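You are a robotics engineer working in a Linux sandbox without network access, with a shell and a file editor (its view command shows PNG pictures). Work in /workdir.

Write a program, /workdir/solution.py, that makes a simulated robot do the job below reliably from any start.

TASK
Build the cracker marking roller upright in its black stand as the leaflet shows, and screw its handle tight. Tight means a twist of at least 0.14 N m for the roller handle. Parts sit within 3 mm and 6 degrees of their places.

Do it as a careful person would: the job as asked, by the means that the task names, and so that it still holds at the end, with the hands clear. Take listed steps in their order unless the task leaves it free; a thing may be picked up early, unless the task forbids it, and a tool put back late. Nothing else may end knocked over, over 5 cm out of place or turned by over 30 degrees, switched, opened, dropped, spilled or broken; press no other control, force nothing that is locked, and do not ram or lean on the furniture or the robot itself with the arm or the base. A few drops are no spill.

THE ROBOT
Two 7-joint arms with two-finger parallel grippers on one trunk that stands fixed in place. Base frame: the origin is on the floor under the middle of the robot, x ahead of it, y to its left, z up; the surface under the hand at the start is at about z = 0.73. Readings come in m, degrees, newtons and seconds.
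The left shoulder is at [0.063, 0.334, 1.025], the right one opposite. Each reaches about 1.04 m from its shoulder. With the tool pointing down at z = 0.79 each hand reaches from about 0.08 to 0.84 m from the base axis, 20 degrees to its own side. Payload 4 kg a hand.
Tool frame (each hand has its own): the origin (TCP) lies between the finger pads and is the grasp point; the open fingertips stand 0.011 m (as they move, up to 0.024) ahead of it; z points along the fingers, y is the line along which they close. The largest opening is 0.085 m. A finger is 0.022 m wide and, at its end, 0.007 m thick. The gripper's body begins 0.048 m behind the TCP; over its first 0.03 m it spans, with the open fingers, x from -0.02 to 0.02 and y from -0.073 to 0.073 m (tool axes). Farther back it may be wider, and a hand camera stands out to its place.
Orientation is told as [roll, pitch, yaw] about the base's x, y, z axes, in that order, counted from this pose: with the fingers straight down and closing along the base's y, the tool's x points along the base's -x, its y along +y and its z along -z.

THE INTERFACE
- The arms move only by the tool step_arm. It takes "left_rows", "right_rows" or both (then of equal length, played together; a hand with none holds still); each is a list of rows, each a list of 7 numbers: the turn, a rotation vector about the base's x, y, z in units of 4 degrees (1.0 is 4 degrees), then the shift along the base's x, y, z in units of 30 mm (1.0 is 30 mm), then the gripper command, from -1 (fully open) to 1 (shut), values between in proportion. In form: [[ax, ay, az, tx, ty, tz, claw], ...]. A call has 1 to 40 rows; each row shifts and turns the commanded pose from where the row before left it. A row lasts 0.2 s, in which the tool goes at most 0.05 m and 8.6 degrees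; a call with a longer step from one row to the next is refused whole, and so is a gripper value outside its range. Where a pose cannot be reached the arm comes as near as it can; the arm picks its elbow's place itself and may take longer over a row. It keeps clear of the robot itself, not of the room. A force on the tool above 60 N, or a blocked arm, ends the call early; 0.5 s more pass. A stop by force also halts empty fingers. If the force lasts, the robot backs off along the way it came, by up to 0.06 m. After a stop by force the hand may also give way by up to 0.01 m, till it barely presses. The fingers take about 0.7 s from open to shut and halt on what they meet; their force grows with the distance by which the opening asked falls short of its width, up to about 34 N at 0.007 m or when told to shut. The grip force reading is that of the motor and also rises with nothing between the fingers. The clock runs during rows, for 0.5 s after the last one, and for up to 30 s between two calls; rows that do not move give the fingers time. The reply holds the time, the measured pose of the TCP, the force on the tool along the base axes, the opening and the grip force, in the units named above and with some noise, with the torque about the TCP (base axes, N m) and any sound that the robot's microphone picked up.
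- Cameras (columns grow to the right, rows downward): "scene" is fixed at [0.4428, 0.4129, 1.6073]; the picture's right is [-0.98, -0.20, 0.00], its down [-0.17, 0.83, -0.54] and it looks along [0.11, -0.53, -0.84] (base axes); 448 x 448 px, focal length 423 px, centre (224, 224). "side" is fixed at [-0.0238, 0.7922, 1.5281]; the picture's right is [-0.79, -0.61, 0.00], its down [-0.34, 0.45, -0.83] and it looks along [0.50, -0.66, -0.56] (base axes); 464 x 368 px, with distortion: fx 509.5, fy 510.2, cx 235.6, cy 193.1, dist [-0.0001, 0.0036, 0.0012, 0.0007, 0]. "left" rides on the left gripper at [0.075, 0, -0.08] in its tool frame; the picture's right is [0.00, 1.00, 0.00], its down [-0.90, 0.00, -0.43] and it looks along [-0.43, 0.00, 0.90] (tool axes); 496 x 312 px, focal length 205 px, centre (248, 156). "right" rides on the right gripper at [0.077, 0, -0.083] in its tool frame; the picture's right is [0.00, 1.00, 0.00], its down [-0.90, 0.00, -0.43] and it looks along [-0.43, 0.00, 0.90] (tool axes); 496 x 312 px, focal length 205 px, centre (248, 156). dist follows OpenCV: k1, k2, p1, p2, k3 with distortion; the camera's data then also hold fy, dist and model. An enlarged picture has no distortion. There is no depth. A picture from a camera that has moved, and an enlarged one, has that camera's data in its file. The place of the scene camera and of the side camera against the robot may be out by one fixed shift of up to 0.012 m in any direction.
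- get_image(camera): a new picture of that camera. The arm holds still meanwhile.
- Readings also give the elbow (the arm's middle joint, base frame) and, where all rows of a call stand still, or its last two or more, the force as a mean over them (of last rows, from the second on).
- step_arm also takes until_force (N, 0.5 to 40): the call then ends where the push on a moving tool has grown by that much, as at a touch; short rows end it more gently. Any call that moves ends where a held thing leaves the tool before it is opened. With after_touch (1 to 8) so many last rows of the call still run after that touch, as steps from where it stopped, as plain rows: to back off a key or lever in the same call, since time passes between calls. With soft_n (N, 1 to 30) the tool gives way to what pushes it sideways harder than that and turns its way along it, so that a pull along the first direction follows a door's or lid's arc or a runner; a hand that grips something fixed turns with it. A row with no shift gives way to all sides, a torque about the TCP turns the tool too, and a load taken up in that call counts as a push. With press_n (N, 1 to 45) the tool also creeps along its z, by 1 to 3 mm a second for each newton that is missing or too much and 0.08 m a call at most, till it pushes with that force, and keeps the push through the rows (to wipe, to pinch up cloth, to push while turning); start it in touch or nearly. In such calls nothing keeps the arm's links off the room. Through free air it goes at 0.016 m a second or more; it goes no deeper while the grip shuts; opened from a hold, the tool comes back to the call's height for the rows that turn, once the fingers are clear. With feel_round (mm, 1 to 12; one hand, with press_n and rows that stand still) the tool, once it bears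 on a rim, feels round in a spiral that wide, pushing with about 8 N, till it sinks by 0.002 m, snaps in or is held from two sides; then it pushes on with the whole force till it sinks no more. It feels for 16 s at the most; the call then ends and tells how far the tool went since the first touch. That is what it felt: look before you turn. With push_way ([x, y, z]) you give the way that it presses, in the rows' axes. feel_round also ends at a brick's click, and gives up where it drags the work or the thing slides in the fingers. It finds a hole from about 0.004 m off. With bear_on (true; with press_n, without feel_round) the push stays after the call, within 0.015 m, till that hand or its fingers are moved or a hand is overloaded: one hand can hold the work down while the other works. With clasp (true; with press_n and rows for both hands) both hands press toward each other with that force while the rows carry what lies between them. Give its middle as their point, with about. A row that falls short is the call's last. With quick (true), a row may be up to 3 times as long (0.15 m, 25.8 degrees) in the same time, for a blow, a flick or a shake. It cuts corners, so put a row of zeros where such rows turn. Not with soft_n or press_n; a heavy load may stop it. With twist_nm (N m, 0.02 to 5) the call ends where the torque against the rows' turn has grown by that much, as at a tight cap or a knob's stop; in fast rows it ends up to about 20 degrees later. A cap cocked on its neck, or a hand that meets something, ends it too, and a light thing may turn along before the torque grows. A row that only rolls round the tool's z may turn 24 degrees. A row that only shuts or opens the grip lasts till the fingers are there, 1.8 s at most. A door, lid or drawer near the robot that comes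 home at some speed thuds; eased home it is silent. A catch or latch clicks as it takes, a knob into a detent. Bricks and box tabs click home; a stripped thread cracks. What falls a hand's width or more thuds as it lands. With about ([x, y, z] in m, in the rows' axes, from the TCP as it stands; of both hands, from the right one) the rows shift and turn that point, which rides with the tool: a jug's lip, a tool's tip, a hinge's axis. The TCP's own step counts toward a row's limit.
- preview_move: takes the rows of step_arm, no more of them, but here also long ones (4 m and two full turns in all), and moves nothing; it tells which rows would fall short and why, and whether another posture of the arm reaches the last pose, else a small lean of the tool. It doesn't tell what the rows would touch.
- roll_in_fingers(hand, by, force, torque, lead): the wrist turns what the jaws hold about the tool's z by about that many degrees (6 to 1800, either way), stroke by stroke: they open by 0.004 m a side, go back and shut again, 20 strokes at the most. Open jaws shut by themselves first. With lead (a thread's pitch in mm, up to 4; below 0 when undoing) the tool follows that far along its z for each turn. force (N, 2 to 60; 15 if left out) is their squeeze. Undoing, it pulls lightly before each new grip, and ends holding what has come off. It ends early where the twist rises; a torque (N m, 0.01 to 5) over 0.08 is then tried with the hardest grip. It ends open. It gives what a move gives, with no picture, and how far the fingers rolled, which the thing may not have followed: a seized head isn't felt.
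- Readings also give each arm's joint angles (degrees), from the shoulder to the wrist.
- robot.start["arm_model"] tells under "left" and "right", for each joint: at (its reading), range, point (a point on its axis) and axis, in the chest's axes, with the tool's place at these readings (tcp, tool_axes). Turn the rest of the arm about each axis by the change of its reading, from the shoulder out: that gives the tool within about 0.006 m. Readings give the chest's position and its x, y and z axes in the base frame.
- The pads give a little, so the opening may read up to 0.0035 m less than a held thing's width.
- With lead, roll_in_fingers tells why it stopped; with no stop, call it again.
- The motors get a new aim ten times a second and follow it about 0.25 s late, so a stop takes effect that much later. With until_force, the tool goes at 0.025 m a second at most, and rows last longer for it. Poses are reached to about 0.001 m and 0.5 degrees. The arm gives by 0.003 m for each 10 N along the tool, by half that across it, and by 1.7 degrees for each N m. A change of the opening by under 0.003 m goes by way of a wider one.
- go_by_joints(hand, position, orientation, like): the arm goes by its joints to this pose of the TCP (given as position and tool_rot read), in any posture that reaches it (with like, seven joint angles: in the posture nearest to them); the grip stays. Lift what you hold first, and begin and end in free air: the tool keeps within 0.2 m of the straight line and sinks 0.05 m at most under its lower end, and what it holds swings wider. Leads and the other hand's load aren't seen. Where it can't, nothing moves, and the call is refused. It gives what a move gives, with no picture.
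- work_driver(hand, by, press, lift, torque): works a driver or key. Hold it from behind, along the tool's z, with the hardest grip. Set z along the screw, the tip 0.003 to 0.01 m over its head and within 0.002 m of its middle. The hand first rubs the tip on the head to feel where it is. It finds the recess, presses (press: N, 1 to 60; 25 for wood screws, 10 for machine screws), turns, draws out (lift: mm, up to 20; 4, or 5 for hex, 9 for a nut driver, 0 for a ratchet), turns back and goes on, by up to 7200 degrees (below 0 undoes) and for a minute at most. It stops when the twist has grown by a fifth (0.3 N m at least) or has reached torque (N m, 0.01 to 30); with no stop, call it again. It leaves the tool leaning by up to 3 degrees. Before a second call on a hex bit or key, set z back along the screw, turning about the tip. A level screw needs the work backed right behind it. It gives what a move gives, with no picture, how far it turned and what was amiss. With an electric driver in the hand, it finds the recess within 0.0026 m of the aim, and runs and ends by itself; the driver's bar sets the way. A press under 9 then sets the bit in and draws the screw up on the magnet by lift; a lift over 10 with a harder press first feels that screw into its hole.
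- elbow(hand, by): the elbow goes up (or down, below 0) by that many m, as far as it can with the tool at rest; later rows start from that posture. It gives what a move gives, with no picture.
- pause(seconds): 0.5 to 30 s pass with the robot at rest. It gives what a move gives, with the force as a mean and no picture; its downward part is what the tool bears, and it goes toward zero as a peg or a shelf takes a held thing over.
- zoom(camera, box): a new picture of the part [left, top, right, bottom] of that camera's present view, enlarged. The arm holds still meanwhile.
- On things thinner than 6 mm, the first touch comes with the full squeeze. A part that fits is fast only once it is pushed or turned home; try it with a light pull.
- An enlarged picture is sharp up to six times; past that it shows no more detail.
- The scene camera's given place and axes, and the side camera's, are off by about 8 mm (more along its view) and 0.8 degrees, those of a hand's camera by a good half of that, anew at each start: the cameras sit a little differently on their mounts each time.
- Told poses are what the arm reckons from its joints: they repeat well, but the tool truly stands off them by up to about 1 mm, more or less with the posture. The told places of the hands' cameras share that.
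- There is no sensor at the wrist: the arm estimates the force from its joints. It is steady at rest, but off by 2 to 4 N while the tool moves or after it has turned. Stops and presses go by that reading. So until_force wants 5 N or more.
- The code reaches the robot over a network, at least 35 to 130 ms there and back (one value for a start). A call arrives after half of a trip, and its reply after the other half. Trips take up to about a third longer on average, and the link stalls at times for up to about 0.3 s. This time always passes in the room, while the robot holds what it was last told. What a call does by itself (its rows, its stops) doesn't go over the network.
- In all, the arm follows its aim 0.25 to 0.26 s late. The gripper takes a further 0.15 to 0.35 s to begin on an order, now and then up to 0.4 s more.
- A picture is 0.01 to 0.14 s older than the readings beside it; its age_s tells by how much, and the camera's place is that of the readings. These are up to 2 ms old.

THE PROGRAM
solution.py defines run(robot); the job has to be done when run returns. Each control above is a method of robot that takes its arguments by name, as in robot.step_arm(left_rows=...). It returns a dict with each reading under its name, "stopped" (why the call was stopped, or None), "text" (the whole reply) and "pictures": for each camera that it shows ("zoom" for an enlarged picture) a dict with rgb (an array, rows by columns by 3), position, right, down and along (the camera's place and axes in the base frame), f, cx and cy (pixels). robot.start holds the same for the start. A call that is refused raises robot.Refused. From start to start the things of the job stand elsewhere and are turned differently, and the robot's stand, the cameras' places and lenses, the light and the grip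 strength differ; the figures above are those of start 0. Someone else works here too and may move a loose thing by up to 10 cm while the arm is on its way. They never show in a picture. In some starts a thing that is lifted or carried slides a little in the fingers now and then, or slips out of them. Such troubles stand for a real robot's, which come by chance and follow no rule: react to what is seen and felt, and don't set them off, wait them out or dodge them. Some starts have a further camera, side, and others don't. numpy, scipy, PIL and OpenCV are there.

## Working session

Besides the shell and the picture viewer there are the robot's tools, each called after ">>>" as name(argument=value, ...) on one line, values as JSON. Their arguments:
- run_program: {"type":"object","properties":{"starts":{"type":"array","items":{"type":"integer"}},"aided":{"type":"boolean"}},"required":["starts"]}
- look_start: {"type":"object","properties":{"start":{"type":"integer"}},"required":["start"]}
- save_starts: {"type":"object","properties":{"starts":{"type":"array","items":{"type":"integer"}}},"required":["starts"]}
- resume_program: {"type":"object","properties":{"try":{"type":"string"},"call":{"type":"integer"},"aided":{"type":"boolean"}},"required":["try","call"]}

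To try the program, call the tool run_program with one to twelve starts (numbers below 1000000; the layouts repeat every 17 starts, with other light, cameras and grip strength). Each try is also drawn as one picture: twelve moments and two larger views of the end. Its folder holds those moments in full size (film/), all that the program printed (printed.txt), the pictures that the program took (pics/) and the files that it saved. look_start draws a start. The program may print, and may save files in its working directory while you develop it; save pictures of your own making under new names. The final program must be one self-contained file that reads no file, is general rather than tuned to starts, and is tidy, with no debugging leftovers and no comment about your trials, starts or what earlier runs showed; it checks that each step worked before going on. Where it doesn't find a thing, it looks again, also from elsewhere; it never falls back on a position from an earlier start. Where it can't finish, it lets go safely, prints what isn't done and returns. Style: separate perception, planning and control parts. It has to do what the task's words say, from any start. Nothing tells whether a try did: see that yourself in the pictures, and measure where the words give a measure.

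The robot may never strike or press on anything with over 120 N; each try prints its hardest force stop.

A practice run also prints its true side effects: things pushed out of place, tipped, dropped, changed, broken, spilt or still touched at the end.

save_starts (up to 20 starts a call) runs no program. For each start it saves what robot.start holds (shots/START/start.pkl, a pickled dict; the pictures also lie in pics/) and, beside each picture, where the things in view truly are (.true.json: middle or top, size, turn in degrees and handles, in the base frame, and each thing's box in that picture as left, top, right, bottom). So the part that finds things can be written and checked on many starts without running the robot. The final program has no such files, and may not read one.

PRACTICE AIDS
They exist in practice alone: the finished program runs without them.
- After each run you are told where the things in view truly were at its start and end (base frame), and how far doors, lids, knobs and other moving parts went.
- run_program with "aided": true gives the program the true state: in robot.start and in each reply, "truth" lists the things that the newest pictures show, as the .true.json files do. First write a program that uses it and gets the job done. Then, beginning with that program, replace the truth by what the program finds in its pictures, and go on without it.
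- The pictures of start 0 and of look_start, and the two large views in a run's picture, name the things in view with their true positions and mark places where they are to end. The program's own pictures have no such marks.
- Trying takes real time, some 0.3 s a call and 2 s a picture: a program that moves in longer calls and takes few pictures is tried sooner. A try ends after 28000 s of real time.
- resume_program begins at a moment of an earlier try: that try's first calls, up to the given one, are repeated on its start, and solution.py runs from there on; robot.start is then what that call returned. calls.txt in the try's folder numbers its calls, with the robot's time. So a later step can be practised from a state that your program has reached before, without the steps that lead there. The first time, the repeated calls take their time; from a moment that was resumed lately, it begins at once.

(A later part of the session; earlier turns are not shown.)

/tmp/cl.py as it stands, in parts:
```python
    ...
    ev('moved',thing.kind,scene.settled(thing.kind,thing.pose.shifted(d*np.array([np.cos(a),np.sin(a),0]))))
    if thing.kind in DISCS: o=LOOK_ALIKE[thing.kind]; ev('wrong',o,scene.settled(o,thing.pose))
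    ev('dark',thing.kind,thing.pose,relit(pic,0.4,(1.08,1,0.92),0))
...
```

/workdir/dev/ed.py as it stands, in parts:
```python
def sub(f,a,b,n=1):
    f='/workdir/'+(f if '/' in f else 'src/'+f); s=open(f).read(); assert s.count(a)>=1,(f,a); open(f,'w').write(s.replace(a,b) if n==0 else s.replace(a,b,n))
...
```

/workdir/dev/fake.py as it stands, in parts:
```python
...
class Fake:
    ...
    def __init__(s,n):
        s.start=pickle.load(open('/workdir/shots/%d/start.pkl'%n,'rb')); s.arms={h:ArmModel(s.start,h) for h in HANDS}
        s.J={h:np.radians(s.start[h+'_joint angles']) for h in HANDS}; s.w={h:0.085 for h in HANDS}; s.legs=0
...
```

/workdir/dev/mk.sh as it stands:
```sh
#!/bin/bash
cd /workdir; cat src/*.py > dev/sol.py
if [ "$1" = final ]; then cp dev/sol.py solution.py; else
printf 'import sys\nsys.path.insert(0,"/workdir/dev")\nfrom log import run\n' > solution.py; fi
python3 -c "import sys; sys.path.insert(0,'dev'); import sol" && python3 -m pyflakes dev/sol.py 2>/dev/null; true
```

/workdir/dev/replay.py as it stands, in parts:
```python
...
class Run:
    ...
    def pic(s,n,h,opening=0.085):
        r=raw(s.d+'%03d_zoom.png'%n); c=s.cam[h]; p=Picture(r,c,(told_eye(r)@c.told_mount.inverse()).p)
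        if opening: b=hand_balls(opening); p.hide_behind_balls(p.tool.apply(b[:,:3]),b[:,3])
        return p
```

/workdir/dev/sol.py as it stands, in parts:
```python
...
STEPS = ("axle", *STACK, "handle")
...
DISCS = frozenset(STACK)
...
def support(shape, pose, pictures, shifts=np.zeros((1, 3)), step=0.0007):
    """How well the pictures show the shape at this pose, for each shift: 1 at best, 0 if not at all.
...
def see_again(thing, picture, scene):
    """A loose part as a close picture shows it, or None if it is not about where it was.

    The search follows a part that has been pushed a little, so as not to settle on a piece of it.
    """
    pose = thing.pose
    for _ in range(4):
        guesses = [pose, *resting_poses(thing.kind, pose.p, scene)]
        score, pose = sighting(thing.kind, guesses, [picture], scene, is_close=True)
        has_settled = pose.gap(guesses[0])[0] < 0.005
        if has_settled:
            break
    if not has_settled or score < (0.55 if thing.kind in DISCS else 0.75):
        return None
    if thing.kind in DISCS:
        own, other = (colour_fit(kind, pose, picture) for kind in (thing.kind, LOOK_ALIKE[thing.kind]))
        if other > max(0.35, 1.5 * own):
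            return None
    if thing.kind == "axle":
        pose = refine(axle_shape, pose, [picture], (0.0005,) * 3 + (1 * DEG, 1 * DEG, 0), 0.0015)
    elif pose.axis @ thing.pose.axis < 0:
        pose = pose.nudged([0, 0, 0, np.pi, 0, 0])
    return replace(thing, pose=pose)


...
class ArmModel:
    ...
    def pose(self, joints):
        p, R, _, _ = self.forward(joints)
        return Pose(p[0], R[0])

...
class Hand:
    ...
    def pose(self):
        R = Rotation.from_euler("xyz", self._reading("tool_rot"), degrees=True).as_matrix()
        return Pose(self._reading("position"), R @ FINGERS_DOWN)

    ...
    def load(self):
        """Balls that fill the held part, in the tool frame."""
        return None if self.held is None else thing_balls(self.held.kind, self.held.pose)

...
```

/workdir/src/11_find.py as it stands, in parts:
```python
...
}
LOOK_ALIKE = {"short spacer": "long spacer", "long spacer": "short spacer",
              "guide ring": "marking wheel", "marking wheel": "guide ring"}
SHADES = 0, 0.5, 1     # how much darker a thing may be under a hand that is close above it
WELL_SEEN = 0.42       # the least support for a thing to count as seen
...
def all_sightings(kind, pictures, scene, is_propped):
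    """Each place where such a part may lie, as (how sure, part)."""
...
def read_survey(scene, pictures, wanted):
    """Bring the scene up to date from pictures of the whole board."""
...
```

View /tmp/m.png

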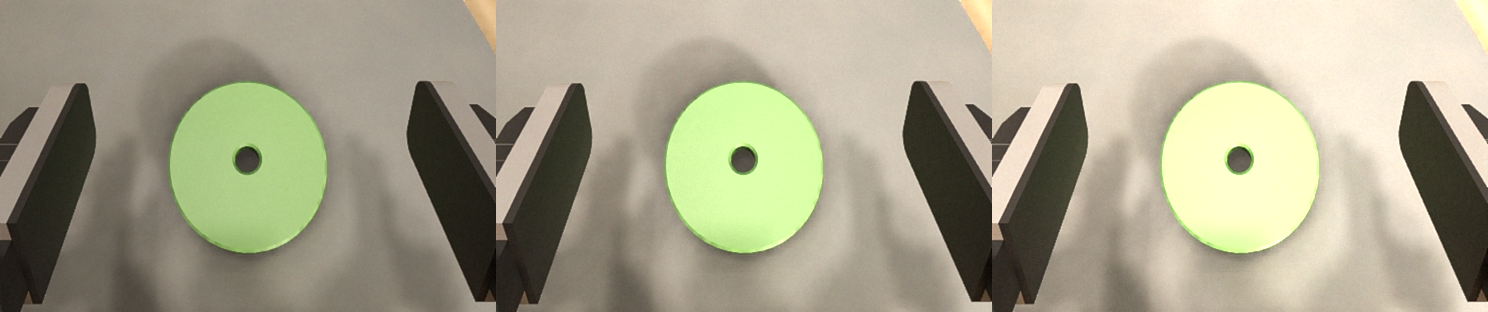

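```bash
cd /workdir && python3 - <<'E'
exec(open('/workdir/dev/ed.py').read())
sub('src/11_find.py','''LOOK_ALIKE = {"short spacer": "long spacer", "long spacer": "short spacer",
              "guide ring": "marking wheel", "marking wheel": "guide ring"}
''','''# What a part may be mistaken for. Glare can turn a guide ring white, so white tells nothing against it.
LOOK_ALIKE = {"short spacer": "long spacer", "long spacer": "short spacer", "marking wheel": "guide ring"}
''')
sub('src/11_find.py','# What a part may be mistaken for.','# What else a part might be.')
sub('src/12_close.py','''    if thing.kind in DISCS:
        own, other''','''    if thing.kind in LOOK_ALIKE:
        own, other''')
E
cat src/*.py > dev/sol.py; sed -i 's/if thing.kind in DISCS: o=LOOK_ALIKE/if thing.kind in LOOK_ALIKE: o=LOOK_ALIKE/; s/ev(.wrong.,o,scene.settled(o,thing.pose))/o!="guide ring" and ev("wrong",o,scene.settled(o,thing.pose))/' /tmp/cl.py
(python3 /tmp/cl.py 0 >/tmp/a0 & python3 /tmp/cl.py 1 >/tmp/a1; wait); cat /tmp/a0 /tmp/a1; python3 - <<'E'
import pickle
C=pickle.load(open('/tmp/cl0.pkl','rb'))+pickle.load(open('/tmp/cl1.pkl','rb'))
for k in sorted(C): print(k,C[k])
E
(python3 dev/fsurvey.py 0 1 2 3 4 5 6 7 8 > /tmp/a0 2>&1 & python3 dev/fsurvey.py 9 10 11 12 13 14 15 16 > /tmp/a1 2>&1; wait); cat /tmp/a0 /tmp/a1 | cut -c1-100; sed -n 1,22p src/11_find.py
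```

```text
moved OFF short spacer 025_start37/ov/013_see_again.pkl [-17.3  55.3  11. ]
('bright', 'right') 131
('bright shade', 'right') 131
('dark', 'right') 131
('gone', 'long spacer') 3
('moved', 'OFF') 1
('moved', 'none') 124
('moved', 'right') 6
('wrong', 'none') 50
0 [ 0.58  -0.06   0.735] ['ok', 'ok', 'ok', 'ok', 'ok', 'ok', 'ok'] 25s
1 [ 0.48  -0.11   0.735] ['ok', 'ok', 'ok', 'ok', 'ok', 'ok', 'ok'] 23s
2 [ 0.478 -0.059  0.735] ['ok', 'ok', 'ok', 'ok', 'ok', 'ok', 'ok'] 24s
3 [ 0.58  -0.06   0.735] ['ok', 'ok', 'ok', 'ok', 'ok', 'ok', 'ok'] 25s
4 [ 0.53  -0.11   0.735] ['ok', 'ok', 'ok', 'ok', 'ok', 'ok', 'ok'] 26s
5 [ 0.582 -0.048  0.735] ['ok', 'ok', 'ok', 'ok', 'ok', 'ok', 'ok'] 26s
6 [ 0.43  -0.16   0.735] ['ok', 'ok', 'ok', 'ok', 'ok', 'ok', 'ok'] 24s
7 [ 0.571 -0.065  0.735] ['ok', 'ok', 'ok', 'ok', 'ok', 'ok', 'ok'] 26s
8 [ 0.575 -0.105  0.735] ['ok', 'ok', 'ok', 'ok', 'ok', 'ok', 'ok'] 26s
9 [ 0.478 -0.175  0.735] ['ok', 'ok', 'ok', 'ok', 'ok', 'ok', 'ok'] 23s
10 [ 0.48  -0.06   0.735] ['ok', 'ok', 'ok', 'ok', 'ok', 'ok', 'ok'] 23s
11 [ 0.48  -0.11   0.735] ['ok', 'ok', 'ok', 'ok', 'ok', 'ok', 'ok'] 23s
12 [ 0.48  -0.06   0.735] ['ok', 'ok', 'ok', 'ok', 'ok', 'ok', 'ok'] 24s
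13 [ 0.53  -0.16   0.735] ['ok', 'ok', 'ok', 'ok', 'ok', 'ok', 'ok'] 26s
14 [ 0.383 -0.115  0.735] ['ok', 'ok', 'ok', 'ok', 'ok', 'ok', 'ok'] 24s
15 [ 0.58  -0.06   0.735] ['ok', 'ok', 'ok', 'ok', 'ok', 'ok', 'ok'] 26s
16 [ 0.43  -0.11   0.735] ['ok', 'ok', 'ok', 'ok', 'ok', 'ok', 'ok'] 24s
# ======================================================================================
# Perception: finding the things
# ======================================================================================

# Brightness, redness and blueness against the grey board: the usual values and their spread.
RED = [((-0.1, 0.75, -0.2), (0.6, 0.27, 0.15)), ((0.35, 0.38, -0.08), (0.35, 0.12, 0.07))]
COLOURS = {
    "guide ring": [((0.05, -0.27, -0.42), (0.6, 0.12, 0.18))],
    "short spacer": [((-0.65, 0.32, -0.19), (0.55, 0.13, 0.13))],
    "long spacer": [((0.18, 0.22, -0.37), (0.4, 0.10, 0.12))],
    "marking wheel": [((0.62, 0.02, -0.02), (0.33, 0.09, 0.14))],
    "handle": RED,
    "axle": RED,
}
# What else a part might be. Glare can turn a guide ring white, so white tells nothing against it.
LOOK_ALIKE = {"short spacer": "long spacer", "long spacer": "short spacer", "marking wheel": "guide ring"}
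SHADES = 0, 0.5, 1     # how much darker a thing may be under a hand that is close above it
WELL_SEEN = 0.42       # the least support for a thing to count as seen
CLEARLY_SEEN = 0.70    # with this much, a disc need not stand out by its colour
ON_THE_FLAT = (0.004, 0.004, 0, 0, 0, 4 * DEG)    # spreads for a thing that can only slide and turn
```

```bash
cd /workdir && for d in runs/027_* runs/029_* runs/031_*; do s=${d##*start}; [ -f shots/$s/start.pkl ] || echo -n "$s, "; done; echo; grep -n "def free_spots" -B1 -A25 src/2*.py | head -60
```

```text
54, 56, 59, 61, 62, 67, 70, 75, 11000, 12010, 2012, 3001, 5011, 7018, 20402, 25515, 27216, 30607, 32304, 34000, 35713, 37414, 
src/21_strokes.py-156-
src/21_strokes.py:157:def free_spots(scene):
src/21_strokes.py-158-    """A few roomy places on the board, near where both hands work with ease."""
src/21_strokes.py-159-    spots = scene.board.pose.apply(shift_grid((0.1, 0.3, 0), 0.02) + 0.012 * EZ)
src/21_strokes.py-160-    room = table_obstacles(scene).clearance(as_balls(spots[:, None]))
src/21_strokes.py-161-    costs = np.linalg.norm((spots - AHEAD)[:, :2], axis=1) + 4 * np.maximum(0, 0.09 - room)
src/21_strokes.py-162-    chosen = []
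src/21_strokes.py-163-    for k in np.argsort(costs):
src/21_strokes.py-164-        if room[k] > 0.04 and all(np.linalg.norm(spots[k] - other) > 0.07 for other in chosen):
src/21_strokes.py-165-            chosen.append(spots[k])
src/21_strokes.py-166-    return chosen[:3]
src/21_strokes.py-167-
src/21_strokes.py-168-
src/21_strokes.py-169-def set_down_strokes(kind, hold, spots, scene):
src/21_strokes.py-170-    """Ways to set a held part down: discs flat, the axle lying, the handle standing if it can."""
src/21_strokes.py-171-    lying = [turn(90 * DEG * EY) @ turn(roll * DEG * EZ) for roll in range(0, 360, 90)]
src/21_strokes.py-172-    stances = [(np.eye(3), 0)] * (kind != "axle") + [(R, 8) for R in lying if kind not in DISCS]
src/21_strokes.py-173-    stances += [(turn(np.pi * EX), 0)] * (kind in DISCS)
src/21_strokes.py-174-    surfaces, strokes = surface_obstacles(scene), []
src/21_strokes.py-175-    for (rank, spot), (stance, cost) in product(enumerate(spots), stances):
src/21_strokes.py-176-        down = scene.settled(kind, Pose(spot, stance)) @ hold.inverse()
src/21_strokes.py-177-        if down.axis[2] > -0.3 or not body_clears(surfaces, down, open_width(gripped(kind, hold))):
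src/21_strokes.py-178-            continue
src/21_strokes.py-179-        for yaw in np.arange(0, 360, 20) * DEG:
src/21_strokes.py-180-            turned = down.turned(turn(yaw * EZ), spot)
src/21_strokes.py-181-            top_turned_away = max(0.0, (turned @ hold).axis[0] + 0.7) * (kind == "handle" and cost > 0)
src/21_strokes.py-182-            poses = [turned.shifted(HOVER * EZ), turned]
```

>>> save_starts(starts=[54,56,59,61,62,67,70,75,11000,12010,2012])

```text
shots/54: start.pkl, pics/000_scene.true.json, pics/000_right.true.json, pics/000_left.true.json, pics/000_side.true.json
shots/56: start.pkl, pics/000_scene.true.json, pics/000_right.true.json, pics/000_left.true.json, pics/000_side.true.json
shots/59: start.pkl, pics/000_scene.true.json, pics/000_right.true.json, pics/000_left.true.json, pics/000_side.true.json
shots/61: start.pkl, pics/000_scene.true.json, pics/000_right.true.json, pics/000_left.true.json, pics/000_side.true.json
shots/62: start.pkl, pics/000_scene.true.json, pics/000_right.true.json, pics/000_left.true.json, pics/000_side.true.json
shots/67: start.pkl, pics/000_scene.true.json, pics/000_right.true.json, pics/000_left.true.json, pics/000_side.true.json
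shots/70: start.pkl, pics/000_scene.true.json, pics/000_right.true.json, pics/000_left.true.json, pics/000_side.true.json
shots/75: start.pkl, pics/000_scene.true.json, pics/000_right.true.json, pics/000_left.true.json, pics/000_side.true.json
shots/11000: start.pkl, pics/000_scene.true.json, pics/000_right.true.json, pics/000_left.true.json, pics/000_side.true.json
shots/12010: start.pkl, pics/000_scene.true.json, pics/000_right.true.json, pics/000_left.true.json, pics/000_side.true.json
shots/2012: start.pkl, pics/000_scene.true.json, pics/000_right.true.json, pics/000_left.true.json, pics/000_side.true.json
```

>>> save_starts(starts=[3001,5011,7018,20402,25515,27216,30607,32304,34000,35713,37414])

```text
shots/3001: start.pkl, pics/000_scene.true.json, pics/000_right.true.json, pics/000_left.true.json, pics/000_side.true.json
shots/5011: start.pkl, pics/000_scene.true.json, pics/000_right.true.json, pics/000_left.true.json, pics/000_side.true.json
shots/7018: start.pkl, pics/000_scene.true.json, pics/000_right.true.json, pics/000_left.true.json, pics/000_side.true.json
shots/20402: start.pkl, pics/000_scene.true.json, pics/000_right.true.json, pics/000_left.true.json, pics/000_side.true.json
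shots/25515: start.pkl, pics/000_scene.true.json, pics/000_right.true.json, pics/000_left.true.json, pics/000_side.true.json
shots/27216: start.pkl, pics/000_scene.true.json, pics/000_right.true.json, pics/000_left.true.json, pics/000_side.true.json
shots/30607: start.pkl, pics/000_scene.true.json, pics/000_right.true.json, pics/000_left.true.json, pics/000_side.true.json
shots/32304: start.pkl, pics/000_scene.true.json, pics/000_right.true.json, pics/000_left.true.json, pics/000_side.true.json
shots/34000: start.pkl, pics/000_scene.true.json, pics/000_right.true.json, pics/000_left.true.json, pics/000_side.true.json
shots/35713: start.pkl, pics/000_scene.true.json, pics/000_right.true.json, pics/000_left.true.json, pics/000_side.true.json
shots/37414: start.pkl, pics/000_scene.true.json, pics/000_right.true.json, pics/000_left.true.json, pics/000_side.true.json
```

```bash
cd /workdir && cat > dev/margin.py <<'E'
"""survey margins on the first survey of final-type runs"""
exec(open('/workdir/dev/replay.py').read())
for d in sys.argv[2:][int(sys.argv[1])::2]:
    run=os.path.basename(d); st=int(run.split('start')[1])
    try: R=Run(run,pickle.load(open('/workdir/shots/%d/start.pkl'%st,'rb')))
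    except Exception as e: print(run,'ERR',e); continue
    sc=R.scene; z=R.Z[1:9]
    pics=[R.pic(n,h) for n,h in zip((z[1],z[3],z[5],z[7]),('left','left','right','right'))]
    read_survey(sc,pics,[])
    T={}
    for cam in ('scene','side','left','right'):
        f='/workdir/shots/%d/pics/000_%s.true.json'%(st,cam)
        if os.path.exists(f):
            L=json.load(open(f)); L=L if isinstance(L,list) else L['things']
            for t in L:
                k=t['name'].replace('roller ','')
                if k in STEPS: T[(k,tuple(t['centre']))]=1
    out=[]; ph=[]
    for kind in sorted(set(STEPS)):
        S=all_sightings(kind,pics,sc,False); tr=[np.array(c) for k,c in T if k==kind]
        def near(t,c): return np.linalg.norm(t.pose.p-c)<(0.08 if kind=='axle' else 0.012)
        for c in tr: out.append((max([float(s) for s,t in S if near(t,c)],default=-1),kind,c))
        ph+=[(float(s),kind,t.pose.p) for s,t in S if not any(near(t,c) for c in tr)]
    out.sort(key=lambda e:e[0]); ph.sort(key=lambda e:-e[0])
    print(run,len(T),'grey %.1f'%R.cam['left'].grey[0],'stand %.2f'%support(stand_shape,sc.stand.pose,pics)[0],'| low:',*['%s %.2f'%(k,s) for s,k,c in out[:2]],'| phantom:',*['%s %.2f'%(k,s) for s,k,c in ph[:1]],flush=True)
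E
(python3 dev/margin.py 0 runs/027_* runs/029_* runs/031_* >/tmp/a0 2>&1 & python3 dev/margin.py 1 runs/027_* runs/029_* runs/031_* >/tmp/a1 2>&1; wait); sort /tmp/a0 /tmp/a1
```

```text
Still running in the background as job /tmp/bash_jobs.1000/dec3e5b85266 (pid 11184).
```

```bash
cd /workdir; ls /tmp/bash_jobs.1000/dec3e5b85266; cat /tmp/bash_jobs.1000/dec3e5b85266/rc 2>/dev/null; pgrep -af margin.py | cut -c1-80; sort /tmp/a0 /tmp/a1
```

```text
pid
rc
stderr
stdout
waiter
0
027_start51 11 grey 5.1 stand 0.84 | low: long spacer 1.07 handle 1.09 | phantom: handle 1.20
027_start52 11 grey 5.2 stand 0.85 | low: marking wheel 1.01 marking wheel 1.03 | phantom: handle 1.13
027_start54 11 grey 4.9 stand 0.89 | low: long spacer 0.94 short spacer 0.95 | phantom: handle 1.21
027_start56 11 grey 4.8 stand 0.86 | low: long spacer 0.91 short spacer 1.02 | phantom: handle 1.19
027_start59 11 grey 5.1 stand 0.84 | low: long spacer 0.89 short spacer 0.99 | phantom: handle 1.18
027_start61 11 grey 5.0 stand 0.73 | low: long spacer 1.06 short spacer 1.11 | phantom: handle 1.15
027_start62 11 grey 4.9 stand 0.89 | low: short spacer 0.95 short spacer 0.95 | phantom: handle 1.18
027_start65 11 grey 4.9 stand 0.69 | low: long spacer 0.92 long spacer 0.93 | phantom: handle 1.09
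027_start66 11 grey 5.1 stand 0.76 | low: short spacer 1.00 long spacer 1.08 | phantom: handle 1.10
027_start67 11 grey 4.9 stand 0.83 | low: long spacer 1.02 long spacer 1.04 | phantom: handle 1.18
027_start70 11 grey 5.0 stand 0.79 | low: short spacer 0.88 long spacer 0.89 | phantom: handle 1.18
027_start75 11 grey 4.7 stand 0.83 | low: long spacer 0.84 long spacer 1.00 | phantom: handle 1.20
029_start10006 11 grey 5.0 stand 0.76 | low: short spacer 1.05 handle 1.11 | phantom: handle 1.19
029_start1007 11 grey 4.9 stand 0.79 | low: long spacer 0.78 long spacer 0.96 | phantom: handle 1.20
029_start11000 11 grey 4.5 stand 0.78 | low: handle 1.05 short spacer 1.11 | phantom: handle 1.13
029_start12010 11 grey 4.9 stand 0.77 | low: long spacer 1.03 short spacer 1.05 | phantom: handle 1.17
029_start2012 11 grey 5.0 stand 0.81 | low: handle 1.04 short spacer 1.07 | phantom: handle 1.17
029_start3001 11 grey 4.8 stand 0.82 | low: long spacer 0.97 long spacer 1.01 | phantom: handle 1.16
029_start4007 11 grey 4.9 stand 0.79 | low: short spacer 0.91 short spacer 1.01 | phantom: handle 1.17
029_start5011 11 grey 4.9 stand 0.74 | low: long spacer 0.80 long spacer 0.87 | phantom: handle 1.18
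029_start6001 11 grey 4.8 stand 0.82 | low: handle 1.06 short spacer 1.12 | phantom: handle 1.21
029_start7018 11 grey 5.0 stand 0.86 | low: long spacer 0.87 long spacer 0.90 | phantom: handle 1.18
029_start8010 11 grey 4.9 stand 0.80 | low: short spacer 0.93 handle 0.95 | phantom: handle 1.15
029_start9017 11 grey 5.0 stand 0.84 | low: long spacer 0.91 long spacer 1.02 | phantom: handle 1.21
031_start20402 11 grey 5.0 stand 0.78 | low: long spacer 0.87 short spacer 0.90 | phantom: handle 1.17
031_start22105 11 grey 5.3 stand 0.87 | low: long spacer 0.73 short spacer 0.94 | phantom: handle 1.14
031_start23811 11 grey 5.1 stand 0.89 | low: short spacer 0.95 long spacer 1.06 | phantom: handle 1.14
031_start25515 11 grey 5.0 stand 0.89 | low: long spacer 1.05 long spacer 1.09 | phantom: handle 1.17
031_start27216 11 grey 4.9 stand 0.70 | low: short spacer 1.08 long spacer 1.10 | phantom: handle 1.15
031_start28912 11 grey 4.8 stand 0.78 | low: short spacer 0.91 short spacer 1.10 | phantom: handle 1.17
031_start30607 11 grey 4.9 stand 0.87 | low: long spacer 0.94 long spacer 1.00 | phantom: handle 1.22
031_start32304 11 grey 5.3 stand 0.78 | low: long spacer 0.81 long spacer 0.81 | phantom: handle 1.14
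031_start34000 11 grey 4.8 stand 0.84 | low: handle 1.05 short spacer 1.07 | phantom: handle 1.20
031_start35713 11 grey 4.8 stand 0.76 | low: long spacer 0.86 long spacer 0.97 | phantom: handle 1.15
031_start37414 11 grey 4.9 stand 0.88 | low: long spacer 0.88 long spacer 0.94 | phantom: handle 1.20
031_start4007 11 grey 4.9 stand 0.78 | low: short spacer 0.92 short spacer 1.02 | phantom: handle 1.17
```

```bash
cd /workdir && dev/mk.sh final && rm -rf /tmp/src_032 && cp -r src /tmp/src_032 && awk 'length>110{print FILENAME": "FNR}' solution.py; python3 -c "import ast;ast.parse(open('solution.py').read())"; python3 dev/fake.py 0 5 2>&1 | tail -1; python3 -c "print([s%17 for s in (41007,52003,63004,74006,85001,96009,107004,118011,129006,140003,151010)])"
```

```text
5 0 11 OK r70:4 r56:2 r30:1 r30:1 r30:1 r30:1 l30:1 l30:1 r42:1 r20:1 l30:1 52s
[3, 0, 2, 5, 1, 10, 6, 14, 10, 8, 16]
```

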